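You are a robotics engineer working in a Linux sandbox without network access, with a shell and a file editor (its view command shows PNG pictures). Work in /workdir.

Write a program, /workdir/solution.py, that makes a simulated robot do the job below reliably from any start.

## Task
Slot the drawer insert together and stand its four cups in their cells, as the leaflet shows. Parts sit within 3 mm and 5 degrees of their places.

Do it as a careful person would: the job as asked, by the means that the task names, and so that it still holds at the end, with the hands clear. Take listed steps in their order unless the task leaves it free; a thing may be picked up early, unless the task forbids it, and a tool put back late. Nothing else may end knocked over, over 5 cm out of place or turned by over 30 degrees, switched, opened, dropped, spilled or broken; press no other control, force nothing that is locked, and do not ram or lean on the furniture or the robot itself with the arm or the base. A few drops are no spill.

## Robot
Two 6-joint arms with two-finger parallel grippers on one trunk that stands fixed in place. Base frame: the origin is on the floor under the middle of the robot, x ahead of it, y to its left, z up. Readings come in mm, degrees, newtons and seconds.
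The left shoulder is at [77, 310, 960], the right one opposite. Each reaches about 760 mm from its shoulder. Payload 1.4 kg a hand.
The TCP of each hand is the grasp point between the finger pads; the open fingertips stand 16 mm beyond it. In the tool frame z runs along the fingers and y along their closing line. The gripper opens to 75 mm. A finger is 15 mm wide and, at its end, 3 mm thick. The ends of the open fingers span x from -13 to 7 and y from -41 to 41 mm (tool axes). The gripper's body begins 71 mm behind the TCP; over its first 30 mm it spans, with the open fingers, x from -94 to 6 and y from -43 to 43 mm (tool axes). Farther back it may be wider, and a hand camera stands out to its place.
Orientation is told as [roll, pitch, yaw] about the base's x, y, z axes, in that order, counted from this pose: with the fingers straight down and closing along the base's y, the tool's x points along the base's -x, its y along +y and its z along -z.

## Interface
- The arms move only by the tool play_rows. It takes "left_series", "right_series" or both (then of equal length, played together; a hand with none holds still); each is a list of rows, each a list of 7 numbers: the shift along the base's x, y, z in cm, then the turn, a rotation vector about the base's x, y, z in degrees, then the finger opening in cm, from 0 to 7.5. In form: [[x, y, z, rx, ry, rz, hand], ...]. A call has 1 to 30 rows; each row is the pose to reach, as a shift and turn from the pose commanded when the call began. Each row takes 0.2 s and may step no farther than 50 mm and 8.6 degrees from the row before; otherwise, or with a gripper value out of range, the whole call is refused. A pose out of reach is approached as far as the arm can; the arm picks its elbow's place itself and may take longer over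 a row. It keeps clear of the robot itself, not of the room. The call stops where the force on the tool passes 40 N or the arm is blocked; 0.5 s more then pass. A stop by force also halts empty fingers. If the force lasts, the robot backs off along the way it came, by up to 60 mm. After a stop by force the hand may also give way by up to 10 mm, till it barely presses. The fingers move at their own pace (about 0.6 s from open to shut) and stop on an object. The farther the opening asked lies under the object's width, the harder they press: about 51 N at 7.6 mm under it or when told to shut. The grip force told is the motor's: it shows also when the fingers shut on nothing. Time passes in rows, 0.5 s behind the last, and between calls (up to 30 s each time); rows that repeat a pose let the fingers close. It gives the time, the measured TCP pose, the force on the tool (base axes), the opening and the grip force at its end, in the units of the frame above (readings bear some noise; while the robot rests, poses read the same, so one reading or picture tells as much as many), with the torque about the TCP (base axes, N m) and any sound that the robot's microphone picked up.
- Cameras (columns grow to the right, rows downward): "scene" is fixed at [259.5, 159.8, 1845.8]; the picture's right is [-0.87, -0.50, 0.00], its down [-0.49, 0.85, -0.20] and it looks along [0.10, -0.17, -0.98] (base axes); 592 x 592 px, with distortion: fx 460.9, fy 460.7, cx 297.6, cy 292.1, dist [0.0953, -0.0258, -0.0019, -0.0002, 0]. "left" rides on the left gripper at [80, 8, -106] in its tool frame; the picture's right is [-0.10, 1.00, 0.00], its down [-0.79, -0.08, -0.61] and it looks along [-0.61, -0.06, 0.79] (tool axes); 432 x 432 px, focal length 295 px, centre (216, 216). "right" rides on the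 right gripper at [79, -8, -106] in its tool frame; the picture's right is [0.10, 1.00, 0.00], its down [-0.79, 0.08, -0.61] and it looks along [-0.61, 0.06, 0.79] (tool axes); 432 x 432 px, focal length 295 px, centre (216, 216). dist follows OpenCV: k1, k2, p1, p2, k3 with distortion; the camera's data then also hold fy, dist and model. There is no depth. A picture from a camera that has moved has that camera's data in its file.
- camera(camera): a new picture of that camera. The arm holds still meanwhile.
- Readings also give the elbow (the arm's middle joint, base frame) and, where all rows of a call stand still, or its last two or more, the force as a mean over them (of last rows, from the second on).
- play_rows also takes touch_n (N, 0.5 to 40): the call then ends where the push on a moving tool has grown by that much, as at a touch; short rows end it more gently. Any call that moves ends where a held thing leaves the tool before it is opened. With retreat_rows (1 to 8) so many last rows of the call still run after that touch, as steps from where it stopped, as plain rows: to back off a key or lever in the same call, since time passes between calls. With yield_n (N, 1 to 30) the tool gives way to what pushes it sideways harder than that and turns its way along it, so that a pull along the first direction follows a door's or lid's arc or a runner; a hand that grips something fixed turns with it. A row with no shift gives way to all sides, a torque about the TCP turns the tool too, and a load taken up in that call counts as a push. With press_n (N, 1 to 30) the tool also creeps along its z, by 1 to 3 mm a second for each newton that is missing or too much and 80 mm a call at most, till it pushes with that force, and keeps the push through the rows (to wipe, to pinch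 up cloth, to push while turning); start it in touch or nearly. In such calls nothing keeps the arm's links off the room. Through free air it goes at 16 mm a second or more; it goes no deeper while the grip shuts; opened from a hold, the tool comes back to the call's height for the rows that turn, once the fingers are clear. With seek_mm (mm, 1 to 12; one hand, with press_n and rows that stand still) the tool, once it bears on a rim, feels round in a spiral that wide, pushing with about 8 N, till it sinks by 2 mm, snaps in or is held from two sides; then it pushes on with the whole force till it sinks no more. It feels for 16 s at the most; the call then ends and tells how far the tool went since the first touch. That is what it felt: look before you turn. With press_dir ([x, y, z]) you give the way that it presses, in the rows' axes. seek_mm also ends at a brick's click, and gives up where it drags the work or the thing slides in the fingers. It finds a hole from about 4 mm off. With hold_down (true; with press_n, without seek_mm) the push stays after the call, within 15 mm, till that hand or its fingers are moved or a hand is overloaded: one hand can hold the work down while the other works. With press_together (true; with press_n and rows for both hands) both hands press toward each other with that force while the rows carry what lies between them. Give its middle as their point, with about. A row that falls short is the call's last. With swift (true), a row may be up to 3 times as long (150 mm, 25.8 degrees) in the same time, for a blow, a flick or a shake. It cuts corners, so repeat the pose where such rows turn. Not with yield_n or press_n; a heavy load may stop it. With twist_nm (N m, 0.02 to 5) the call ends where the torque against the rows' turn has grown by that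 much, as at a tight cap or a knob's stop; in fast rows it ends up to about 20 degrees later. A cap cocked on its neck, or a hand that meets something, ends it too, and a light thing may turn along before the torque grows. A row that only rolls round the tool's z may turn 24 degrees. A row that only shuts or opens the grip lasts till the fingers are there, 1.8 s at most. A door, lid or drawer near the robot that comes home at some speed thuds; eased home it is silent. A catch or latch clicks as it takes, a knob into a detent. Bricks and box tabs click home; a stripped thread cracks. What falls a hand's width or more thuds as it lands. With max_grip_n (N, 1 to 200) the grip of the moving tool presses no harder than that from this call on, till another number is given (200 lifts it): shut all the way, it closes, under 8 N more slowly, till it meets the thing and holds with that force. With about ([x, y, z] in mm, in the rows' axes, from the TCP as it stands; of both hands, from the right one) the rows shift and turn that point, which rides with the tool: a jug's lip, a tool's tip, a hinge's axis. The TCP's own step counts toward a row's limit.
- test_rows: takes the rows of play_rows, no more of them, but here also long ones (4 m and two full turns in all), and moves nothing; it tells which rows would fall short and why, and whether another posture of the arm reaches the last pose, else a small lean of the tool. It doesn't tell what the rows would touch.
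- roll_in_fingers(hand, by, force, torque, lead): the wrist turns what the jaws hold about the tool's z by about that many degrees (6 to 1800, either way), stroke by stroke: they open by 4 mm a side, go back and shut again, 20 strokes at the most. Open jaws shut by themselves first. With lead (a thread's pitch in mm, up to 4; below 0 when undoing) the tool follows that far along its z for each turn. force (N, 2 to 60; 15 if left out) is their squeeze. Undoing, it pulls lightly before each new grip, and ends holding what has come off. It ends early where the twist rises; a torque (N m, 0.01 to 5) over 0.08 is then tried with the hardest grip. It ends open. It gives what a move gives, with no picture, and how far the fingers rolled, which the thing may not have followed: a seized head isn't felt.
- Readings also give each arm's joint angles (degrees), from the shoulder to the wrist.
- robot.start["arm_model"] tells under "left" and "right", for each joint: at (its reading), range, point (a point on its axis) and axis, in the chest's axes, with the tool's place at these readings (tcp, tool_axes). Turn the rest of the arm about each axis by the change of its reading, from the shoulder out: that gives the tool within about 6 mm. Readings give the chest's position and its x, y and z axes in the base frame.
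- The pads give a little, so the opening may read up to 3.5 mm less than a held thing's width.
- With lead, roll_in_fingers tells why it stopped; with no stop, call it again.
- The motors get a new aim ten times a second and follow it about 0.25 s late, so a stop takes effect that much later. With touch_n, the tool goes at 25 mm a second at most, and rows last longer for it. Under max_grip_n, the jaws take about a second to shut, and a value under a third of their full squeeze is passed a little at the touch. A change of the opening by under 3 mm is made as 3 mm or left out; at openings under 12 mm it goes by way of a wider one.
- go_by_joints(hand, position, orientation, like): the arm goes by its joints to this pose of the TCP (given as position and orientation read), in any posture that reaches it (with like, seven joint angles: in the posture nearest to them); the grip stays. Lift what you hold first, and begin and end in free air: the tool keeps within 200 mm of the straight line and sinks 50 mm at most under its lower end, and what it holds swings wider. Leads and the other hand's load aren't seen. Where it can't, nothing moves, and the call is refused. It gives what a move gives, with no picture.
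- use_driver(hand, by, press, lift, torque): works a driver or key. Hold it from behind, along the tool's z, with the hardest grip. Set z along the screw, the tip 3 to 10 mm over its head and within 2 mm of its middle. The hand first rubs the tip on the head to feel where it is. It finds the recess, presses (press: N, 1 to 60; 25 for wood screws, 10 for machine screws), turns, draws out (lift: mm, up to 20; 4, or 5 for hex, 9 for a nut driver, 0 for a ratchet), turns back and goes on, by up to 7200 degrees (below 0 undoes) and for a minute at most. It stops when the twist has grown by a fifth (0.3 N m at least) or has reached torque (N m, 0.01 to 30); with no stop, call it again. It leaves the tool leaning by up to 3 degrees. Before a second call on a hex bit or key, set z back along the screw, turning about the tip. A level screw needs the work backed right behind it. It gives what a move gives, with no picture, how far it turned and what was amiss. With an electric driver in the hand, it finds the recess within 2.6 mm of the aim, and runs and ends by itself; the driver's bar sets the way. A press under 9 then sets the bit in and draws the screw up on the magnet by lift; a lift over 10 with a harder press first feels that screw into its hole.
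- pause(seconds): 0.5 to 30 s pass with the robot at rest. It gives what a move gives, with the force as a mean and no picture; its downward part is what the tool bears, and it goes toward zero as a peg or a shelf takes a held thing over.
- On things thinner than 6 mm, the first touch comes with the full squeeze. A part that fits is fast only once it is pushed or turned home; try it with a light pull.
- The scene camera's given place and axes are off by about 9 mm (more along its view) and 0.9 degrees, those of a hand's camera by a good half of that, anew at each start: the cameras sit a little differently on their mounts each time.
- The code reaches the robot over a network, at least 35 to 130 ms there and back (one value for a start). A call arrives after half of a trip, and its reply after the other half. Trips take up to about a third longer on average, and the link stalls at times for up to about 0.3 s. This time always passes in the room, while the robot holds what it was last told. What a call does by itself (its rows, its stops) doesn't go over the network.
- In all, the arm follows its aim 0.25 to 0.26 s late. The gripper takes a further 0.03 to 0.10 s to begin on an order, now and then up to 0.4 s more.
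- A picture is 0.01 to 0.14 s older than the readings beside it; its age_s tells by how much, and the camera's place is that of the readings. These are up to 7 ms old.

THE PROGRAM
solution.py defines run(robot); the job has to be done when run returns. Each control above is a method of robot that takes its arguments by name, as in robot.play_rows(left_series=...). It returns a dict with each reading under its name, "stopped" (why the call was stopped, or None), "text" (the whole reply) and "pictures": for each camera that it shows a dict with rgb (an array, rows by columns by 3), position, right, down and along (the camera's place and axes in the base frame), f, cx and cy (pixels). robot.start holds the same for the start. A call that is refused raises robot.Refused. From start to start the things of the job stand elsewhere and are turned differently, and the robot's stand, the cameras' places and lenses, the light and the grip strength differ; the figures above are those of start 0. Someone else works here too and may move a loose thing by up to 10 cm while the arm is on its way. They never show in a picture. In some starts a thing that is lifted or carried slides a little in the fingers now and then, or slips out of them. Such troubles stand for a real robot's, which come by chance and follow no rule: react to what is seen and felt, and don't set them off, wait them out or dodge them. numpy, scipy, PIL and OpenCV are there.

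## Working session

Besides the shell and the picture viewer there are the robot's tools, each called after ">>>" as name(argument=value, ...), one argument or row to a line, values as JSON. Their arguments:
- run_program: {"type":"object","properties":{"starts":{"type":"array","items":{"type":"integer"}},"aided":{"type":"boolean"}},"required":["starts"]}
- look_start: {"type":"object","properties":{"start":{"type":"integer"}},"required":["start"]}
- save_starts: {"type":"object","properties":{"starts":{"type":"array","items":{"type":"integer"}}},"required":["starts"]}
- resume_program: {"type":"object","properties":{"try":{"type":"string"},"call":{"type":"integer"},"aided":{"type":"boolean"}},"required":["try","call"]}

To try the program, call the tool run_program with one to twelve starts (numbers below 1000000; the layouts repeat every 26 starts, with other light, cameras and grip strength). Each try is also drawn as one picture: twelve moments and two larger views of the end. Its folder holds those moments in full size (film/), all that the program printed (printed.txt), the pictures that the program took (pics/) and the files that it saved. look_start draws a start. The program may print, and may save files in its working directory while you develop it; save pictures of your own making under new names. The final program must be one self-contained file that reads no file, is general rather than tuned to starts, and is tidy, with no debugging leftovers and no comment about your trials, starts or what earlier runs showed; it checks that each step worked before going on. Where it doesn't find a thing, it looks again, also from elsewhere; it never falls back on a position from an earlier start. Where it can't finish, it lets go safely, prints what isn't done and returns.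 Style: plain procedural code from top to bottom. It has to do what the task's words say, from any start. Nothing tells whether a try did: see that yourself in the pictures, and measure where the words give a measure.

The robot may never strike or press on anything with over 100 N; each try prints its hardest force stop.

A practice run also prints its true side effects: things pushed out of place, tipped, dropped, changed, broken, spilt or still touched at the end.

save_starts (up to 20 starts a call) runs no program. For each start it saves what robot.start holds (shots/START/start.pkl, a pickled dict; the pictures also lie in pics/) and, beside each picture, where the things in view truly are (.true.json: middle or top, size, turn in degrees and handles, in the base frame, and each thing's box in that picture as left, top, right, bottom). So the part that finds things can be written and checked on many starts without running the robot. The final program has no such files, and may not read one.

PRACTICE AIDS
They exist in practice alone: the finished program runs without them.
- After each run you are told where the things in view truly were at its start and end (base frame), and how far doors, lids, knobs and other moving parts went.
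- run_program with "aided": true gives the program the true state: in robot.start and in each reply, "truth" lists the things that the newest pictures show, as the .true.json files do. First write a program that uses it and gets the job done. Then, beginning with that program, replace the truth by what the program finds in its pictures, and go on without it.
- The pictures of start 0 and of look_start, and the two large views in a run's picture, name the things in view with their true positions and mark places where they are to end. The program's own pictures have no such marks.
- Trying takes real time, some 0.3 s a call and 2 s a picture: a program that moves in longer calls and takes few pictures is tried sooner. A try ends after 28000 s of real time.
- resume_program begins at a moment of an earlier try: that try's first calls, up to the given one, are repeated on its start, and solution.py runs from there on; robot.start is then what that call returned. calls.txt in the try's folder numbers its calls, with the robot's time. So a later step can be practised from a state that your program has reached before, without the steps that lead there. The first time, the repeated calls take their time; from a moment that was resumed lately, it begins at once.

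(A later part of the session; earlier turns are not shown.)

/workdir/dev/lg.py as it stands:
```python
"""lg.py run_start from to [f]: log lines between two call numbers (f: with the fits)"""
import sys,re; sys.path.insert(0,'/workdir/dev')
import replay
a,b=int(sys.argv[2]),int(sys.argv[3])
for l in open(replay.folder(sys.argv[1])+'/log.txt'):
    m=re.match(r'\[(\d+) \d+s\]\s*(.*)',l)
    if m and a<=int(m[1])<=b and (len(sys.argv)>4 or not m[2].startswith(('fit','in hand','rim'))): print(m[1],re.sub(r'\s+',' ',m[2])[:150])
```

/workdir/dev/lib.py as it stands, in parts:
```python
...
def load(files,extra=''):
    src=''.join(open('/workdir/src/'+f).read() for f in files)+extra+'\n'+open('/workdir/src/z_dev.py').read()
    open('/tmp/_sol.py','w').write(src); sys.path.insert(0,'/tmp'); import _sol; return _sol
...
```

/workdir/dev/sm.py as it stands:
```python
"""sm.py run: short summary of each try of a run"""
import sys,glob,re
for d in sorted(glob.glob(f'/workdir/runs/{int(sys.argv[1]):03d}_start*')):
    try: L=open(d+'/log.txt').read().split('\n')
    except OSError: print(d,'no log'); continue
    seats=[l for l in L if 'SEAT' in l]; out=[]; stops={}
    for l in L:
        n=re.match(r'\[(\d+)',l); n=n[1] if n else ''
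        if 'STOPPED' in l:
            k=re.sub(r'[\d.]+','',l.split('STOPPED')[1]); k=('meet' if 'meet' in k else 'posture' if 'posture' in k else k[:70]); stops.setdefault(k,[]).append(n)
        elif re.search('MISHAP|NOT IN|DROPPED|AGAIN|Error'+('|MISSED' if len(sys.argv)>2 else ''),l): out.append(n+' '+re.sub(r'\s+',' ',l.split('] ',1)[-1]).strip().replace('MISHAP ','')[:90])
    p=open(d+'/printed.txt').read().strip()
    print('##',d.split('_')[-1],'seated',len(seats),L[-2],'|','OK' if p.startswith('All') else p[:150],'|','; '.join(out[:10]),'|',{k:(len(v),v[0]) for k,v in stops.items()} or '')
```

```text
truly, at the end (base frame, mm): insert frame middle [522.0, 57.0, 768.0], turned -91.0 degrees; short divider middle [536.0, 57.0, 771.0], turned -91.0 degrees; short divider middle [599.0, 56.0, 771.0], turned -91.0 degrees; long divider middle [522.0, 118.0, 771.0], turned -1.0 degrees; long divider middle [521.0, 57.0, 771.0], turned -1.0 degrees; long divider middle [520.0, -3.0, 771.0], turned -1.0 degrees; walnut rest bar middle [452.0, 58.0, 789.0], turned 89.0 degrees; teal insert cup middle [634.0, 147.0, 779.0], turned 180.0 degrees; white insert cup middle [631.0, 25.0, 779.0], turned -1.0 degrees; white insert cup middle [569.0, 86.0, 779.0], turned 179.0 degrees; teal insert cup middle [567.0, -35.0, 779.0], turned -1.0 degrees; brown mailer left front ear middle [397.0, -428.0, 741.0], turned to -0.0 degrees (shut 90.0, open 0.0); brown mailer front wall middle [396.0, -550.0, 741.0], turned to 0.0 degrees (shut 90.0, open 0.0); brown mailer left outer wall middle [490.0, -419.0, 741.0], turned to 0.0 degrees (shut 90.0, open 0.0); brown mailer left wall top middle [490.0, -383.0, 741.0], turned to 0.0 degrees (shut 90.0, open 0.0); brown mailer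 middle [490.0, -550.0, 741.0], turned -90.0 degrees
truly, parts that move: brown mailer left front ear turns from 90 (shut) to 0 (open) degrees: -0 at the start, -0 to -0 on the way, -0 at the end; brown mailer front wall turns from 90 (shut) to 0 (open) degrees: 0 at the start, 0 to 0 on the way, 0 at the end; brown mailer left outer wall turns from 90 (shut) to 0 (open) degrees: 0 at the start, 0 to 0 on the way, 0 at the end; brown mailer left wall top turns from 90 (shut) to 0 (open) degrees: 0 at the start, 0 to 0 on the way, 0 at the end; brown mailer left inner wall turns from 90 (shut) to 0 (open) degrees: 0 at the start, 0 to 0 on the way, 0 at the end; brown mailer left back ear turns from 90 (shut) to 0 (open) degrees: 0 at the start, 0 to 0 on the way, 0 at the end; brown mailer left lid wing turns from 90 (shut) to 0 (open) degrees: 0 at the start, 0 to 0 on the way, 0 at the end; brown mailer back wall turns from 90 (shut) to 0 (open) degrees: -0 at the start, -0 to -0 on the way, -0 at the end
All dividers, the bar and the cups are in their places.

start 132: the program ran to its end; ended at 374 s after 224 calls; force stops 0; side effects: none; picture: runs/016_start132/film.png
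truly, at the start (base frame, mm): insert frame middle [504.0, -95.0, 768.0], turned -84.0 degrees; short divider middle [525.0, 179.0, 765.0], turned 0.0 degrees; short divider middle [525.0, 111.0, 765.0], turned 0.0 degrees; long divider middle [525.0, 213.0, 765.0], turned 0.0 degrees; long divider middle [525.0, 145.0, 765.0], turned 0.0 degrees; long divider middle [525.0, 77.0, 765.0], turned 0.0 degrees; walnut rest bar middle [525.0, -260.0, 757.0], turned 0.0 degrees; teal insert cup middle [439.0, -406.0, 773.0], turned -86.0 degrees; white insert cup middle [571.0, -322.0, 773.0], turned -95.0 degrees; white insert cup middle [659.0, -335.0, 773.0], turned -55.0 degrees; teal insert cup middle [672.0, -419.0, 773.0], turned 165.0 degrees; brown mailer left front ear middle [397.0, -578.0, 741.0], turned to -0.0 degrees (shut 90.0, open 0.0); brown mailer front wall middle [396.0, -700.0, 741.0], turned to 0.0 degrees (shut 90.0, open 0.0); brown mailer left inner wall middle [490.0, -498.0, 741.0], turned to 0.0 degrees (shut 90.0, open 0.0); brown mailer left wall top middle [490.0, -533.0, 741.0], turned to 0.0 degrees (shut 90.0, open 0.0); brown mailer left outer wall middle [490.0, -569.0, 741.0], turned to 0.0 degrees (shut 90.0, open 0.0)
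truly, at the end (base frame, mm): insert frame middle [486.0, -92.0, 768.0], turned -90.0 degrees; short divider middle [500.0, -92.0, 771.0], turned -90.0 degrees; short divider middle [563.0, -91.0, 771.0], turned -90.0 degrees; long divider middle [525.0, 213.0, 765.0], turned 0.0 degrees; long divider middle [525.0, 145.0, 765.0], turned 0.0 degrees; long divider middle [525.0, 78.0, 765.0], turned 0.0 degrees; walnut rest bar middle [525.0, -260.0, 757.0], turned 0.0 degrees; teal insert cup middle [439.0, -406.0, 773.0], turned -86.0 degrees; white insert cup middle [571.0, -322.0, 773.0], turned -95.0 degrees; white insert cup middle [659.0, -335.0, 773.0], turned -55.0 degrees; teal insert cup middle [672.0, -419.0, 773.0], turned 165.0 degrees; brown mailer left front ear middle [397.0, -578.0, 741.0], turned to -0.0 degrees (shut 90.0, open 0.0); brown mailer left inner wall middle [490.0, -498.0, 741.0], turned to 0.0 degrees (shut 90.0, open 0.0); brown mailer left wall top middle [490.0, -533.0, 741.0], turned to 0.0 degrees (shut 90.0, open 0.0); brown mailer left outer wall middle [490.0, -569.0, 741.0], turned to 0.0 degrees (shut 90.0, open 0.0); brown mailer front wall middle [396.0, -700.0, 741.0], turned to 0.0 degrees (shut 90.0, open 0.0)
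truly, parts that move: brown mailer left front ear turns from 90 (shut) to 0 (open) degrees: -0 at the start, -0 to -0 on the way, -0 at the end; brown mailer front wall turns from 90 (shut) to 0 (open) degrees: 0 at the start, 0 to 0 on the way, 0 at the end; brown mailer left inner wall turns from 90 (shut) to 0 (open) degrees: 0 at the start, 0 to 0 on the way, 0 at the end; brown mailer left wall top turns from 90 (shut) to 0 (open) degrees: 0 at the start, 0 to 0 on the way, 0 at the end; brown mailer left outer wall turns from 90 (shut) to 0 (open) degrees: 0 at the start, 0 to 0 on the way, 0 at the end; brown mailer left back ear turns from 90 (shut) to 0 (open) degrees: 0 at the start, 0 to 0 on the way, 0 at the end
Gave up: the right arm's way is blocked.
Not in place: long 1, long 2, long 3, bar, teal cup 1, teal cup 2, white cup 1, white cup 2.

start 137: the program ran to its end; ended at 889 s after 560 calls; force stops 0; side effects: none; picture: runs/016_start137/film.png
truly, at the start (base frame, mm): insert frame middle [537.0, 116.0, 768.0], turned -87.0 degrees; short divider middle [525.0, 379.0, 765.0], turned 0.0 degrees; short divider middle [525.0, 311.0, 765.0], turned 0.0 degrees; long divider middle [525.0, 413.0, 765.0], turned 0.0 degrees; long divider middle [525.0, 345.0, 765.0], turned 0.0 degrees; long divider middle [525.0, 277.0, 765.0], turned 0.0 degrees; walnut rest bar middle [525.0, -60.0, 757.0], turned 0.0 degrees; teal insert cup middle [607.0, -145.0, 773.0], turned 89.0 degrees; white insert cup middle [436.0, -113.0, 773.0], turned -169.0 degrees; white insert cup middle [774.0, -144.0, 773.0], turned -102.0 degrees; teal insert cup middle [370.0, -258.0, 773.0], turned 176.0 degrees; brown mailer left front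 ear middle [397.0, -378.0, 741.0], turned to -0.0 degrees (shut 90.0, open 0.0); brown mailer front wall middle [396.0, -500.0, 741.0], turned to 0.0 degrees (shut 90.0, open 0.0); brown mailer left outer wall middle [490.0, -369.0, 741.0], turned to 0.0 degrees (shut 90.0, open 0.0); brown mailer middle [490.0, -500.0, 741.0], turned -90.0 degrees; brown mailer right front ear middle [397.0, -622.0, 741.0], turned to -0.0 degrees (shut 90.0, open 0.0)
truly, at the end (base frame, mm): insert frame middle [515.0, 110.0, 768.0], turned -91.0 degrees; short divider middle [530.0, 110.0, 771.0], turned -91.0 degrees; short divider middle [593.0, 109.0, 771.0], turned -91.0 degrees; long divider middle [516.0, 170.0, 771.0], turned -1.0 degrees; long divider middle [515.0, 109.0, 771.0], turned -1.0 degrees; long divider middle [514.0, 49.0, 771.0], turned -1.0 degrees; walnut rest bar middle [445.0, 110.0, 789.0], turned 89.0 degrees; teal insert cup middle [561.0, 20.0, 779.0], turned 89.0 degrees; white insert cup middle [624.0, 78.0, 779.0], turned -91.0 degrees; white insert cup middle [561.0, 139.0, 779.0], turned -91.0 degrees; teal insert cup middle [627.0, 198.0, 779.0], turned -91.0 degrees; brown mailer front wall middle [396.0, -500.0, 741.0], turned to 0.0 degrees (shut 90.0, open 0.0); brown mailer left front ear middle [397.0, -378.0, 741.0], turned to -0.0 degrees (shut 90.0, open 0.0); brown mailer right front ear middle [397.0, -622.0, 741.0], turned to -0.0 degrees (shut 90.0, open 0.0); brown mailer middle [490.0, -500.0, 741.0], turned -90.0 degrees; brown mailer left outer wall middle [490.0, -369.0, 741.0], turned to 0.0 degrees (shut 90.0, open 0.0)
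truly, parts that move: brown mailer left front ear turns from 90 (shut) to 0 (open) degrees: -0 at the start, -0 to -0 on the way, -0 at the end; brown mailer front wall turns from 90 (shut) to 0 (open) degrees: 0 at the start, 0 to 0 on the way, 0 at the end; brown mailer left outer wall turns from 90 (shut) to 0 (open) degrees: 0 at the start, 0 to 0 on the way, 0 at the end; brown mailer right front ear turns from 90 (shut) to 0 (open) degrees: -0 at the start, -0 to -0 on the way, -0 at the end; brown mailer left inner wall turns from 90 (shut) to 0 (open) degrees: 0 at the start, 0 to 0 on the way, 0 at the end; brown mailer left wall top turns from 90 (shut) to 0 (open) degrees: 0 at the start, 0 to 0 on the way, 0 at the end; brown mailer left back ear turns from 90 (shut) to 0 (open) degrees: 0 at the start, 0 to 0 on the way, 0 at the end; brown mailer left lid wing turns from 90 (shut) to 0 (open) degrees: 0 at the start, 0 to 0 on the way, 0 at the end
All dividers, the bar and the cups are in their places.

start 138: the program ran to its end; ended at 961 s after 613 calls; force stops 0; side effects: none; picture: runs/016_start138/film.png
truly, at the start (base frame, mm): insert frame middle [510.0, 4.0, 768.0], turned -89.0 degrees; short divider middle [525.0, 279.0, 765.0], turned 0.0 degrees; short divider middle [525.0, 211.0, 765.0], turned 0.0 degrees; long divider middle [525.0, 313.0, 765.0], turned 0.0 degrees; long divider middle [525.0, 245.0, 765.0], turned 0.0 degrees; long divider middle [525.0, 177.0, 765.0], turned 0.0 degrees; walnut rest bar middle [525.0, -160.0, 757.0], turned 0.0 degrees; teal insert cup middle [782.0, -263.0, 773.0], turned 73.0 degrees; white insert cup middle [388.0, -226.0, 773.0], turned 58.0 degrees; white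 insert cup middle [614.0, -325.0, 773.0], turned 93.0 degrees; teal insert cup middle [507.0, -224.0, 773.0], turned -108.0 degrees; brown mailer left front ear middle [397.0, -478.0, 741.0], turned to -0.0 degrees (shut 90.0, open 0.0); brown mailer front wall middle [396.0, -600.0, 741.0], turned to 0.0 degrees (shut 90.0, open 0.0); brown mailer left outer wall middle [490.0, -469.0, 741.0], turned to 0.0 degrees (shut 90.0, open 0.0); brown mailer left wall top middle [490.0, -433.0, 741.0], turned to 0.0 degrees (shut 90.0, open 0.0); brown mailer left inner wall middle [490.0, -398.0, 741.0], turned to 0.0 degrees (shut 90.0, open 0.0)
truly, at the end (base frame, mm): insert frame middle [485.0, 6.0, 768.0], turned -90.0 degrees; short divider middle [500.0, 6.0, 771.0], turned -90.0 degrees; short divider middle [563.0, 6.0, 771.0], turned -90.0 degrees; long divider middle [485.0, 66.0, 771.0], turned 0.0 degrees; long divider middle [486.0, 5.0, 771.0], turned 0.0 degrees; long divider middle [486.0, -55.0, 771.0], turned 0.0 degrees; walnut rest bar middle [416.0, 5.0, 789.0], turned 90.0 degrees; teal insert cup middle [534.0, -85.0, 779.0], turned 90.0 degrees; white insert cup middle [595.0, -24.0, 779.0], turned 90.0 degrees; white insert cup middle [531.0, 36.0, 779.0], turned 91.0 degrees; teal insert cup middle [595.0, 96.0, 779.0], turned -89.0 degrees; brown mailer left front ear middle [397.0, -478.0, 741.0], turned to -0.0 degrees (shut 90.0, open 0.0); brown mailer front wall middle [396.0, -600.0, 741.0], turned to 0.0 degrees (shut 90.0, open 0.0); brown mailer left wall top middle [490.0, -433.0, 741.0], turned to 0.0 degrees (shut 90.0, open 0.0); brown mailer left outer wall middle [490.0, -469.0, 741.0], turned to 0.0 degrees (shut 90.0, open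 0.0); brown mailer left inner wall middle [490.0, -398.0, 741.0], turned to 0.0 degrees (shut 90.0, open 0.0)
truly, parts that move: brown mailer left front ear turns from 90 (shut) to 0 (open) degrees: -0 at the start, -0 to -0 on the way, -0 at the end; brown mailer front wall turns from 90 (shut) to 0 (open) degrees: 0 at the start, 0 to 0 on the way, 0 at the end; brown mailer left outer wall turns from 90 (shut) to 0 (open) degrees: 0 at the start, 0 to 0 on the way, 0 at the end; brown mailer left wall top turns from 90 (shut) to 0 (open) degrees: 0 at the start, 0 to 0 on the way, 0 at the end; brown mailer left inner wall turns from 90 (shut) to 0 (open) degrees: 0 at the start, 0 to 0 on the way, 0 at the end; brown mailer left back ear turns from 90 (shut) to 0 (open) degrees: 0 at the start, 0 to 0 on the way, 0 at the end; brown mailer left lid wing turns from 90 (shut) to 0 (open) degrees: 0 at the start, 0 to 0 on the way, 0 at the end; brown mailer tuck flap turns from 90 (shut) to 0 (open) degrees: -0 at the start, -0 to -0 on the way, -0 at the end
All dividers, the bar and the cups are in their places.

start 139: the program ran to its end; ended at 885 s after 609 calls; force stops 0; side effects: none; picture: runs/016_start139/film.png
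truly, at the start (base frame, mm): insert frame middle [496.0, -30.0, 768.0], turned -90.0 degrees; short divider middle [525.0, 229.0, 765.0], turned 0.0 degrees; short divider middle [525.0, 161.0, 765.0], turned 0.0 degrees; long divider middle [525.0, 263.0, 765.0], turned 0.0 degrees; long divider middle [525.0, 195.0, 765.0], turned 0.0 degrees; long divider middle [525.0, 127.0, 765.0], turned 0.0 degrees; walnut rest bar middle [525.0, -210.0, 757.0], turned 0.0 degrees; teal insert cup middle [602.0, -332.0, 773.0], turned -158.0 degrees; white insert cup middle [486.0, -362.0, 773.0], turned -164.0 degrees; white insert cup middle [377.0, -403.0, 773.0], turned 124.0 degrees; teal insert cup middle [471.0, -266.0, 773.0], turned -49.0 degrees; brown mailer left inner wall middle [490.0, -448.0, 741.0], turned to 0.0 degrees (shut 90.0, open 0.0); brown mailer left wall top middle [490.0, -483.0, 741.0], turned to 0.0 degrees (shut 90.0, open 0.0); brown mailer left front ear middle [397.0, -528.0, 741.0], turned to -0.0 degrees (shut 90.0, open 0.0); brown mailer left outer wall middle [490.0, -519.0, 741.0], turned to 0.0 degrees (shut 90.0, open 0.0); brown mailer left back ear middle [582.0, -528.0, 741.0], turned to 0.0 degrees (shut 90.0, open 0.0)
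truly, at the end (base frame, mm): insert frame middle [473.0, -45.0, 768.0], turned -91.0 degrees; short divider middle [487.0, -45.0, 771.0], turned -91.0 degrees; short divider middle [551.0, -46.0, 771.0], turned -91.0 degrees; long divider middle [473.0, 16.0, 771.0], turned -1.0 degrees; long divider middle [472.0, -45.0, 771.0], turned -1.0 degrees; long divider middle [471.0, -105.0, 771.0], turned -1.0 degrees; walnut rest bar middle [403.0, -44.0, 789.0], turned 89.0 degrees; teal insert cup middle [518.0, -135.0, 779.0], turned 179.0 degrees; white insert cup middle [519.0, -15.0, 779.0], turned 179.0 degrees; white insert cup middle [582.0, -76.0, 779.0], turned 179.0 degrees; teal insert cup middle [584.0, 45.0, 779.0], turned -91.0 degrees; brown mailer left front ear middle [397.0, -528.0, 741.0], turned to -0.0 degrees (shut 90.0, open 0.0); brown mailer left inner wall middle [490.0, -448.0, 741.0], turned to 0.0 degrees (shut 90.0, open 0.0); brown mailer left wall top middle [490.0, -483.0, 741.0], turned to 0.0 degrees (shut 90.0, open 0.0); brown mailer left outer wall middle [490.0, -519.0, 741.0], turned to 0.0 degrees (shut 90.0, open 0.0); brown mailer front wall middle [396.0, -650.0, 741.0], turned to 0.0 degrees (shut 90.0, open 0.0)
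truly, parts that move: brown mailer left inner wall turns from 90 (shut) to 0 (open) degrees: 0 at the start, 0 to 0 on the way, 0 at the end; brown mailer left wall top turns from 90 (shut) to 0 (open) degrees: 0 at the start, 0 to 0 on the way, 0 at the end; brown mailer left front ear turns from 90 (shut) to 0 (open) degrees: -0 at the start, -0 to -0 on the way, -0 at the end; brown mailer left outer wall turns from 90 (shut) to 0 (open) degrees: 0 at the start, 0 to 0 on the way, 0 at the end; brown mailer left back ear turns from 90 (shut) to 0 (open) degrees: 0 at the start, 0 to 0 on the way, 0 at the end; brown mailer front wall turns from 90 (shut) to 0 (open) degrees: 0 at the start, 0 to 0 on the way, 0 at the end; brown mailer left lid wing turns from 90 (shut) to 0 (open) degrees: 0 at the start, 0 to 0 on the way, 0 at the end
All dividers, the bar and the cups are in their places.

start 140: the program ran to its end; ended at 952 s after 620 calls; force stops 0; side effects: none; picture: runs/016_start140/film.png
truly, at the start (base frame, mm): insert frame middle [526.0, 17.0, 768.0], turned -94.0 degrees; short divider middle [525.0, 279.0, 765.0], turned 0.0 degrees; short divider middle [525.0, 211.0, 765.0], turned 0.0 degrees; long divider middle [525.0, 313.0, 765.0], turned 0.0 degrees; long divider middle [525.0, 245.0, 765.0], turned 0.0 degrees; long divider middle [525.0, 177.0, 765.0], turned 0.0 degrees; walnut rest bar middle [525.0, -160.0, 757.0], turned 0.0 degrees; teal insert cup middle [453.0, -218.0, 773.0], turned -94.0 degrees; white insert cup middle [408.0, -305.0, 773.0], turned -80.0 degrees; white insert cup middle [579.0, -231.0, 773.0], turned -148.0 degrees; teal insert cup middle [753.0, -285.0, 773.0], turned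 -2.0 degrees; brown mailer left front ear middle [397.0, -478.0, 741.0], turned to -0.0 degrees (shut 90.0, open 0.0); brown mailer front wall middle [396.0, -600.0, 741.0], turned to 0.0 degrees (shut 90.0, open 0.0); brown mailer left outer wall middle [490.0, -469.0, 741.0], turned to 0.0 degrees (shut 90.0, open 0.0); brown mailer left wall top middle [490.0, -433.0, 741.0], turned to 0.0 degrees (shut 90.0, open 0.0); brown mailer left inner wall middle [490.0, -398.0, 741.0], turned to 0.0 degrees (shut 90.0, open 0.0)
truly, at the end (base frame, mm): insert frame middle [503.0, 8.0, 768.0], turned -91.0 degrees; short divider middle [518.0, 8.0, 771.0], turned -91.0 degrees; short divider middle [581.0, 7.0, 771.0], turned -91.0 degrees; long divider middle [504.0, 69.0, 771.0], turned -1.0 degrees; long divider middle [503.0, 8.0, 771.0], turned -1.0 degrees; long divider middle [502.0, -53.0, 771.0], turned -1.0 degrees; walnut rest bar middle [433.0, 9.0, 789.0], turned 89.0 degrees; teal insert cup middle [616.0, 97.0, 779.0], turned -1.0 degrees; white insert cup middle [612.0, -23.0, 779.0], turned -91.0 degrees; white insert cup middle [550.0, 38.0, 779.0], turned 179.0 degrees; teal insert cup middle [549.0, -84.0, 779.0], turned -1.0 degrees; brown mailer left front ear middle [397.0, -478.0, 741.0], turned to -0.0 degrees (shut 90.0, open 0.0); brown mailer front wall middle [396.0, -600.0, 741.0], turned to 0.0 degrees (shut 90.0, open 0.0); brown mailer left wall top middle [490.0, -433.0, 741.0], turned to 0.0 degrees (shut 90.0, open 0.0); brown mailer left outer wall middle [490.0, -469.0, 741.0], turned to 0.0 degrees (shut 90.0, open 0.0); brown mailer left inner wall middle [490.0, -398.0, 741.0], turned to 0.0 degrees (shut 90.0, open 0.0)
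truly, parts that move: brown mailer left front ear turns from 90 (shut) to 0 (open) degrees: -0 at the start, -0 to -0 on the way, -0 at the end; brown mailer front wall turns from 90 (shut) to 0 (open) degrees: 0 at the start, 0 to 0 on the way, 0 at the end; brown mailer left outer wall turns from 90 (shut) to 0 (open) degrees: 0 at the start, 0 to 0 on the way, 0 at the end; brown mailer left wall top turns from 90 (shut) to 0 (open) degrees: 0 at the start, 0 to 0 on the way, 0 at the end; brown mailer left inner wall turns from 90 (shut) to 0 (open) degrees: 0 at the start, 0 to 0 on the way, 0 at the end; brown mailer left back ear turns from 90 (shut) to 0 (open) degrees: 0 at the start, 0 to 0 on the way, 0 at the end; brown mailer left lid wing turns from 90 (shut) to 0 (open) degrees: 0 at the start, 0 to 0 on the way, 0 at the end
All dividers, the bar and the cups are in their places.
```

```bash
cd /workdir; python3 dev/sm.py 16 | cut -c1-420; python3 dev/tr.py 16 | awk '/^##/{printf "\n%s ",$2; next} {match($0,/end .*/); printf "%s:%s ", $1, substr($0,RSTART+4)}'
```

```text
## start130 seated 10 cpu 118 | OK | 316 the left hand missed the teal cup 1 | 
## start131 seated 10 cpu 116 | OK |  | 
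## start132 seated 2 cpu 37 | Gave up: the right arm's way is blocked.
Not in place: long 1, long 2, long 3, bar, teal cup 1, teal cup 2, white cup 1, white cup 2. | 166 NOT IN; 174 the right arm's way is blocked; 177 the right arm's way is blocked; 180 the right arm's way is blocked; 183 the right arm's way is blocked; 186 the right arm's way is blocked | {" None ['right hand out of reach, approached as far as the arm can: row": (1, '172'), 'meet': (15, '174')}
## start133 seated 10 cpu 156 | OK | 15 the frame has moved; 179 NOT IN; 217 NOT IN; 238 NOT IN; 262 NOT IN; 263 the long 1 does not go into its place; 552 AGAIN seat teal cup 1 [1.13 0.95 0.47] [-0.05 0.01 -0.18] True; 687 AGAIN seat teal cup 2 [2.06 0.87 0.16] [-0.11 0.11 -0.37] True | {'meet': (3, '702')}
## start137 seated 10 cpu 127 | OK | 463 AGAIN seat teal cup 1 [1.31 1.53 0.03] [-0.16 0.19 -0.11] True | 
## start138 seated 10 cpu 137 | OK | 335 NOT IN | 
## start139 seated 10 cpu 122 | OK | 15 the frame is not where it was | 
## start140 seated 10 cpu 131 | OK | 197 NOT IN; 401 the teal cup 1 is not where it was | {" None ['left hand out of reach, approached as far as the arm can: row ": (1, '335')}
## start141 seated 10 cpu 141 | OK | 353 NOT IN | 
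## start147 seated 10 cpu 268 | OK | 194 the long 2 slipped out of the left hand; 199 DROPPED long 2 rack True [-3.63 -0.36 -0.06 -0.13 0.02 0.06]; 395 NOT IN; 465 AGAIN seat white cup 1 [-2.3 -0.13 0.7 ] [0.05 0.05 0.27] True; 514 NOT IN; 585 the right hand missed the white cup 2; 633 NOT IN; 719 the right hand missed the teal cup 2; 767 NOT IN; 797 NOT IN | {' stopped in row  (left hand): the held thing left the to
## start151 seated 10 cpu 123 | OK | 209 NOT IN; 385 AGAIN seat teal cup 1 [ 1.32 1.23 -0.25] [-0.64 1.12 -0.26] True; 497 AGAIN seat teal cup 2 [ 1.79 0.42 -0.02] [-0.05 0.11 -0.32] True | 
## start155 seated 10 cpu 143 | OK | 342 NOT IN; 541 AGAIN seat teal cup 2 [0.98 0.89 0.17] [-0.07 0.12 0. ] True; 565 the left arm's way is blocked | {'meet': (2, '563')}

start130 0:[0.6 0.1] 1:[-0.4  1.1] 2:[0.6 0.5] 3:[ 1.7 -0.5] 
start131 0:[1.6 1. ] 1:[ 0.7 -0.1] 2:[ 0.6 -0.7] 3:[ 0.7 -0.7] 
start132 
start133 0:[-0.3  0.3] 1:[-0.   0.3] 2:[-0.2  1.6] 3:[2.  0.6] 
start137 0:[ 1.  -0.6] 1:[0.  0.4] 2:[-1.  -0.2] 3:[1.  1.8] 
start138 0:[ 0.4 -0.5] 1:[0.3 0.5] 2:[-0.6  0. ] 3:[2.2 0. ] 
start139 0:[0.4 0.9] 1:[0.5 0.9] 2:[-0.6  0.3] 3:[0.5 1.3] 
start140 0:[2.  0.1] 1:[0.  1.1] 2:[-0.   0.5] 3:[ 1.1 -0.5] 
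start141 0:[1.5 1.3] 1:[-0.5 -0.7] 2:[-1.5 -0.2] 3:[-0.5 -1.2] 
start147 0:[ 1.  -0.1] 1:[-2.9 -1.1] 2:[-0.   0.3] 3:[ 0.1 -0.7] 
start151 0:[1.2 0.4] 1:[-0.7 -0.6] 2:[ 0.2 -1.2] 3:[1.4 0.8] 
start155 0:[-0.5 -1.1] 1:[-1.5 -0.1] 2:[-0.5 -0.6] 3:[-0.5 -1.6] 
```

```bash
cd /workdir && python3 dev/lg.py 16_132 140 190 | cut -c1-260 | head -50; python3 - <<'E'
import pickle,numpy as np
s,calls=pickle.load(open('/workdir/runs/016_start132/calls.pkl','rb'))
for i in (150,166,167,168,169,170,171,172,173,174,175,177):
    n,kw,r=calls[i-1]
    print(i,n,[k for k in kw], 'L',r['left_position'],r['left_orientation'],'R',r['right_position'],r['right_orientation'], r['right_joint angles'])
    for l in r.get('text','').split('\n'):
        if 'reach' in l: print('     ',l[:400])
E
```

```text
146 hover [ -4.61 6.8 -13.28 1.44 2.83 0.22] True
151 hover [ 2.64 -3.07 6.29 -0.85 -0.51 -0.2 ] True
156 hover [-3.52 3.48 -7.71 1.07 0.87 -0.28] True
161 MISSED ['frame'] -> []
161 hover [-5.3 -0.36 8.77 -1.21 -0.74 -0.66] True
165 MISSED ['frame'] -> []
166 hover [ -3.79 0.66 -34.68 2.24 2.23 -0.07] True
166 NOT IN
168 view right 80 60 351.00
170 MISSED ['frame'] -> ['frame']
171 MISSED ['frame'] -> ['frame']
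171 view right 15 46 480
172 STOPPED None ['right hand out of reach, approached as far as the arm can: row 10 (row 10: joint 4 at its end (1 is at the shoulder); short by 9.0 mm a
172 parks right 2.00
174 STOPPED None ['right hand out of reach, approached as far as the arm can: row 12 (row 12: the arm would meet the other arm; short by 10.0 mm and 1.0 d
174 MISHAP the right arm's way is blocked
174 ===== fit_board long 1
174 view right 15 46 480
175 STOPPED None ['right hand out of reach, approached as far as the arm can: row 1 (row 1: the arm would meet the other arm; short by 5.0 mm and 0.0 degr
175 parks right 2.00
176 STOPPED None ['right hand out of reach, approached as far as the arm can: row 1 (row 1: the arm would meet the other arm; short by 7.0 mm and 2.0 degr
177 STOPPED None ['right hand out of reach, approached as far as the arm can: row 1 (row 1: the arm would meet the other arm; short by 8.0 mm and 2.0 degr
177 MISHAP the right arm's way is blocked
177 ===== fit_board long 1
177 view right 15 46 480
178 STOPPED None ['right hand out of reach, approached as far as the arm can: row 1 (row 1: the arm would meet the other arm; short by 6.0 mm and 1.0 degr
178 parks right 2.00
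179 STOPPED None ['right hand out of reach, approached as far as the arm can: row 1 (row 1: the arm would meet the other arm; short by 8.0 mm and 2.0 degr
180 STOPPED None ['right hand out of reach, approached as far as the arm can: row 1 (row 1: the arm would meet the other arm; short by 9.0 mm and 2.0 degr
180 MISHAP the right arm's way is blocked
180 ===== fit_board long 1
180 view right 15 46 480
181 STOPPED None ['right hand out of reach, approached as far as the arm can: row 1 (row 1: the arm would meet the other arm; short by 6.0 mm and 1.0 degr
181 parks right 2.00
182 STOPPED None ['right hand out of reach, approached as far as the arm can: row 1 (row 1: the arm would meet the other arm; short by 9.0 mm and 2.0 degr
183 STOPPED None ['right hand out of reach, approached as far as the arm can: row 1 (row 1: the arm would meet the other arm; short by 10.0 mm and 2.0 deg
183 MISHAP the right arm's way is blocked
183 ===== fit_board long 1
183 view right 15 46 480
184 STOPPED None ['right hand out of reach, approached as far as the arm can: row 1 (row 1: the arm would meet the other arm; short by 6.0 mm and 1.0 degr
184 parks right 2.00
185 STOPPED None ['right hand out of reach, approached as far as the arm can: row 1 (row 1: the arm would meet the other arm; short by 10.0 mm and 2.0 deg
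186 STOPPED None ['right hand out of reach, approached as far as the arm can: row 1 (row 1: the arm would meet the other arm; short by 10.0 mm and 3.0 deg
186 MISHAP the right arm's way is blocked
186 ===== empty_hands
187 STOPPED None ['left hand out of reach, approached as far as the arm can: row 1 (row 1: the arm would meet the other arm; short by 9.0 mm and 1.0 degre
187 parks right 2.00
188 STOPPED None ['right hand out of reach, approached as far as the arm can: row 1 (row 1: the arm would meet the other arm; short by 12.0 mm and 3.0 degTraceback (most recent call last):
  File "<stdin>", line 5, in <module>
KeyError: 'left_position'
```

```bash
cd /workdir && python3 dev/lg.py 16_132 112 172 f | cut -c1-150; cat dev/pk.py | head -30
```

```text
112 fit left u1.4 frame:135/154 short2:13/18
112 in hand [-0.13 0.12 -0.59 0.13 0.02 0.02]
112 step [-2.77 -0.22 -1.03 -0.18 0.17 0.27] high -0.7 F [-7.3 6.9 0.4]
114 fit right u1.0 frame:133/144 short2:43/72
115 fit left u1.2 frame:131/150 short2:14/18
115 in hand [-0.45 0.11 -0.52 0.13 0.16 0.02]
115 step [-1. -0.61 -3.82 0.35 1.02 0.08] high -1.6 F [ 9.4 -6.5 -0.9]
117 fit right u1.1 frame:146/161 short2:47/73
118 fit left u1.7 frame:123/147 short2:14/18
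118 in hand [-0.81 0.12 -0.46 0.13 0.27 0.01]
118 step [ 0.97 -0.5 3.62 0.02 0.06 0.01] high 3.7 F [ 0.1 -0.3 2.3]
120 fit right u0.9 frame:151/169 short2:54/68
121 fit left u1.1 frame:119/141 short2:14/17
121 in hand [-0.72 0.13 -0.03 0.17 0.13 0.02]
121 step [ 0.3 -0.6 0.7 0.02 -0.1 0.03] high 0.9 F [ 0.3 -1.1 2.7]
123 fit right u0.6 frame:155/174 short2:41/61
124 fit left u0.6 frame:107/130 short2:11/12
124 in hand [-0.61 0.12 -0.2 0.21 0.13 0.03]
124 step [ 0.45 -0.54 3.05 -0.04 -0.06 0.04] high 3.2 F [-1.3 0.5 4.3]
128 fit right u1.0 frame:186/210 short2:60/84
128 SEAT short 2 [-0.04 -0.11 -0.17] [ 0.34 -0.05 -0.05] True
128 ===== fit_board long 1
130 fit left u0.8 rack:83/99 long1:70/74
132 fit left u0.8 rack:60/74 long1:75/82
135 grip long 1 [ 0.42 0.03 -0.81 0.04 0.09 0.08] gap 5.20 53.10
136 parks right -85.14
138 view right 75 60 351.00
140 fit right u1.9 frame:222/259 long1:52/66
141 fit left u1.7 frame:188/229 long1:12/16
145 fit right u2.5 frame:144/170 long1:62/82
146 fit left u1.8 frame:144/173 long1:12/17
146 in hand [-1.77 0.09 -1.69 -0.69 2.16 -0.06]
146 hover [ -4.61 6.8 -13.28 1.44 2.83 0.22] True
150 fit right u1.0 frame:148/174 long1:53/70
151 fit left u1.4 frame:156/186 long1:11/14
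151 in hand [-1.65 0.1 -1.59 -0.72 2.37 -0.04]
151 hover [ 2.64 -3.07 6.29 -0.85 -0.51 -0.2 ] True
155 fit right u0.8 frame:152/177 long1:64/83
156 fit left u0.9 frame:147/177 long1:11/14
156 in hand [-1.53 0.09 -1.51 -0.72 2.3 -0.04]
156 hover [-3.52 3.48 -7.71 1.07 0.87 -0.28] True
160 fit right u0.8 frame:145/171 long1:53/67
161 fit left u5.7 frame:54/184 long1:3/6
161 fit left u6.5 frame:105/185 long1:3/6
161 MISSED ['frame'] -> []
161 in hand [ 1.11 0.07 2.44 -0.69 1.15 -0.09]
161 hover [-5.3 -0.36 8.77 -1.21 -0.74 -0.66] True
165 fit right u3.6 frame:52/183 long1:64/87
165 fit right u3.0 frame:152/178 long1:62/79
165 MISSED ['frame'] -> []
166 fit left u4.0 frame:121/145 long1:10/14
166 in hand [-1.54 -0.01 -1.57 -0.59 2.23 -0.14]
166 hover [ -3.79 0.66 -34.68 2.24 2.23 -0.07] True
166 NOT IN
168 view right 80 60 351.00
170 fit right u1.3 frame:17/175 long1:48/72
170 fit right u3.0 frame:43/116 long1:51/71
170 MISSED ['frame'] -> ['frame']
170 fit right u0.9 long1:48/72
171 fit left u2.2 frame:29/180 long1:6/8
171 fit left u1.8 frame:51/165 long1:6/8
171 MISSED ['frame'] -> ['frame']
171 fit left u0.9 long1:6/8
171 view right 15 46 480
172 STOPPED None ['right hand out of reach, approached as far as the arm can: row 10 (row 10: joint 4 at its end (1 is at the shoulder); short by 9.0 
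172 parks right 2.00
"""pk.py run_start cols size calls...: montage of the raw pictures taken at these call numbers"""
import sys; sys.path.insert(0,'/workdir/dev')
import replay,mt
R=replay.Replay(replay.folder(sys.argv[1]))
mt.mont([R.files[int(c)] for c in sys.argv[4:]],'/workdir/pics/m.png',int(sys.argv[2]),int(sys.argv[3]))
```

```bash
cd /workdir && cat src/d_vision.py | sed -n 150,292p
```

```text
    rise, fall = ((light[:, spread:-spread] - side)[:, crop] for side in (light[:, :-2 * spread], light[:, 2 * spread:]))
    strength[line], plain[line] = np.maximum(np.minimum(rise, fall), 0), rise + fall
    return strength, plain


def all_edges(view, slopes, x):
    """The visible edges of several things, with their slopes taken to the fit's unknowns."""
    poses, found = solids(x), []
    for i, (name, slope) in enumerate(slopes.items()):
        edges = visible_edges(view, name, x, poses)
        if edges:
            found.append({**edges, "slope": edges["slope"] @ slope, "owner": np.full(len(edges["index"]), i)})
    return {key: np.concatenate([edges[key] for edges in found]) for key in found[0]} if found else None


def rough_fits(view, edges):
    """The few best alignments within the uncertainty, by a random search from coarse to fine."""
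    J, random = edges["slope"], now["random"]
    spread = np.sqrt((J * J).sum(1).mean())
    reach = int(np.clip(3.5 * spread + 5, 8, 80))
    strength = edge_strength(view, edges, np.arange(-reach - 1.0, reach + 2), 2)[0]
    peaks = np.where(strength >= maximum_filter1d(strength, 3, axis=1), strength / (strength + 0.12), 0)
    scales, ways = np.linalg.eigh(J.T @ J / len(J))
    scales = np.maximum(scales, 1e-9)
    trials = random.normal(size=(2500, J.shape[1])) * 1.25
    trials[0] = 0
    offsets, blur = np.arange(-reach, reach + 1), max(spread / 3.5, 1)
    while True:
        near = np.minimum(peaks @ np.exp(-0.5 * ((offsets[:, None] - offsets) / blur) ** 2), 1)
        gain = np.log(0.25 + 0.75 * near / (near.mean(1, keepdims=True) + 0.08)) * edges["weight"][:, None]
        gain = np.pad(gain, ((0, 0), (1, 1)), constant_values=-0.3).astype(np.float32)
        for _ in range(2):
            columns = np.clip(np.rint(trials @ J.T).astype(int) + reach + 1, 0, 2 * reach + 2)
            scores = gain[np.arange(len(J)), columns].sum(1) - (trials ** 2).sum(1)
            kept, rest = [], np.argsort(-scores)[:500]
            while len(rest) and len(kept) < 12:
                kept.append(rest[0])
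                rest = rest[((trials[rest] - trials[rest[0]]) @ ways) ** 2 @ scales > (1.2 * blur) ** 2]
            best, scores = trials[kept], scores[kept]
            jitter = random.normal(size=(70 * len(best), J.shape[1])) * random.uniform(0.3, 1, (70 * len(best), 1))
            trials = np.vstack([best, np.repeat(best, 70, 0) + (jitter * np.minimum(0.5 * blur / np.sqrt(scales), 0.6)) @ ways.T])
        if blur <= 1:
            return best[scores > scores[0] - 0.3 * abs(scores[0]) - 3][:4]
        blur = max(1, blur * 0.6)


def fine_fit(view, slopes, basis, u, windows):
    """Robust least squares on the nearest picture edges, to a fraction of a pixel."""
    for window in windows:
        edges = all_edges(view, slopes, now["x"] + basis @ u)
        if edges is None:
            return None
        offsets = np.arange(-window - 1.5, window + 1.6, 0.5)
        strength, plain = edge_strength(view, edges, offsets, 4)
        offsets = offsets[2:-2]
        strength *= np.pad((plain[:, 1:-1] >= plain[:, 2:]) & (plain[:, 1:-1] > plain[:, :-2]), ((0, 0), (1, 1)))
        rows = np.arange(len(strength))
        k = np.clip((strength * np.exp(-0.5 * (offsets / window) ** 2)).argmax(1), 1, len(offsets) - 2)
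        before, top, after = (plain[rows, k + d] for d in (-1, 0, 1))
        offset = offsets[k] + 0.25 * np.clip((before - after) / np.minimum(before - 2 * top + after, -1e-6), -1, 1)
        clear = strength[rows, k] ** 2 / (strength[rows, k] ** 2 + 0.08 ** 2)
        trust = clear * edges["weight"] * np.where(edges["alone"], 1, 0.25) / 0.6 ** 2
        J, change = edges["slope"], np.zeros(len(u))
        for scale in (0.6 * window, 0.4 * window, 0.6, 0.6):
            weight = trust / (1 + ((offset - J @ change) / scale) ** 2) ** 2
            information = J.T @ (J * weight[:, None]) + np.eye(len(u))
            change = np.linalg.solve(information, J.T @ (weight * offset) - u)
        u = u + change
    support = clear * np.exp(-0.5 * ((offset - J @ change) / 0.8) ** 2)
    return {"u": u, "covariance": inv(information), "score": (support - 0.3).sum() - 0.5 * u @ u,
            "count": support.sum(), "share": support.mean(), "edges": edges, "support": support}


def match(view, names):
    """The best fit of some things, with what stands in them, to a view. The filter stays as it is."""
    owners = {part: name for name in names for part in with_load(name)} | {name: name for name in names}
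    H = np.vstack([sensitivity(part, view["camera"]) for part in owners])
    scales, ways = np.linalg.eigh(H @ now["P"] @ H.T)
    basis = now["P"] @ H.T @ ways[:, scales > 1e-6] / np.sqrt(scales[scales > 1e-6])
    slopes = dict(zip(owners, np.split(H @ basis, len(owners))))
    edges = all_edges(view, slopes, now["x"])
    if edges is None:
        return None
    fits = [fine_fit(view, slopes, basis, u, (4, 2.5)) for u in [np.zeros(basis.shape[1]), *rough_fits(view, edges)]]
    fits = [fit for fit in fits if fit]
    fit = fits and fine_fit(view, slopes, basis, max(fits, key=lambda f: f["score"])["u"], (2, 1.5))
    if not fit:
        return None
    owner = np.array(list(owners.values()))[fit["edges"]["owner"]]
    found = {name: fit["support"][(owner == name) & (fit["edges"]["alone"] | (fit["support"] > 0.4))] for name in names}
    trace_fit(view, found, fit)  #DEV
    return {**fit, "basis": basis,
            "seen": [name for name, support in found.items() if support.sum() >= 8 and support.mean() >= 0.47],
            "missed": [name for name, support in found.items() if len(support) >= 10 and support.mean() < 0.47]}


def accept(fit):
    basis = fit["basis"]
    now["x"] = now["x"] + basis @ fit["u"]
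    now["P"] = now["P"] - basis @ (np.eye(len(fit["u"])) - fit["covariance"]) @ basis.T


def fit_further(view, names, fit):
    """Fit again, allowing that the missed things have moved. If that finds them, the filter allows it too."""
    x, P = now["x"], now["P"]
    best = fit["score"] + 4, fit, x, P
    held = [name for name in fit["missed"] if things[name]["parent"] in HANDS]
    if any(name not in CUPS and view["camera"].startswith(things[name]["parent"]) for name in held):
        return fit   # a board shows only its edge to the hand that holds it
    for guess in (0, 13, -13, 26, -26) if held else (0,):
        now.update(x=x.copy(), P=P.copy())
        for name in fit["missed"]:
            if name in held:
                allow_slide(name, 6, 6, guess)
            else:
                loosen(name, [3, 2, 6, 2, 2, 1] if things[name]["parent"] else [20, 20, 0, 0, 0, 7])
        second = match(view, names)
        if second and second["score"] > best[0] and set(second["seen"]) & set(fit["missed"]):
            best = second["score"], second, now["x"], now["P"]
    note("  MISSED", fit["missed"], "->", best[1]["missed"])  #DEV
    now.update(x=best[2], P=best[3])
    return best[1]


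def observe(view, names):
    """Fit things to a view and tell the filter. Gives those that were seen."""
    names = [name for name in names if known(name)]
    fit = match(view, names) if names else None
    if fit and fit["missed"]:
        fit = fit_further(view, names, fit)
    if fit and fit["missed"]:
        names = [name for name in names if name not in fit["missed"]]
        fit = match(view, names) if names else None
    if not fit or not fit["seen"]:
        return []
    accept(fit)
    return fit["seen"]


def look(hand, *names):
    return observe(snap(hand), names)
```

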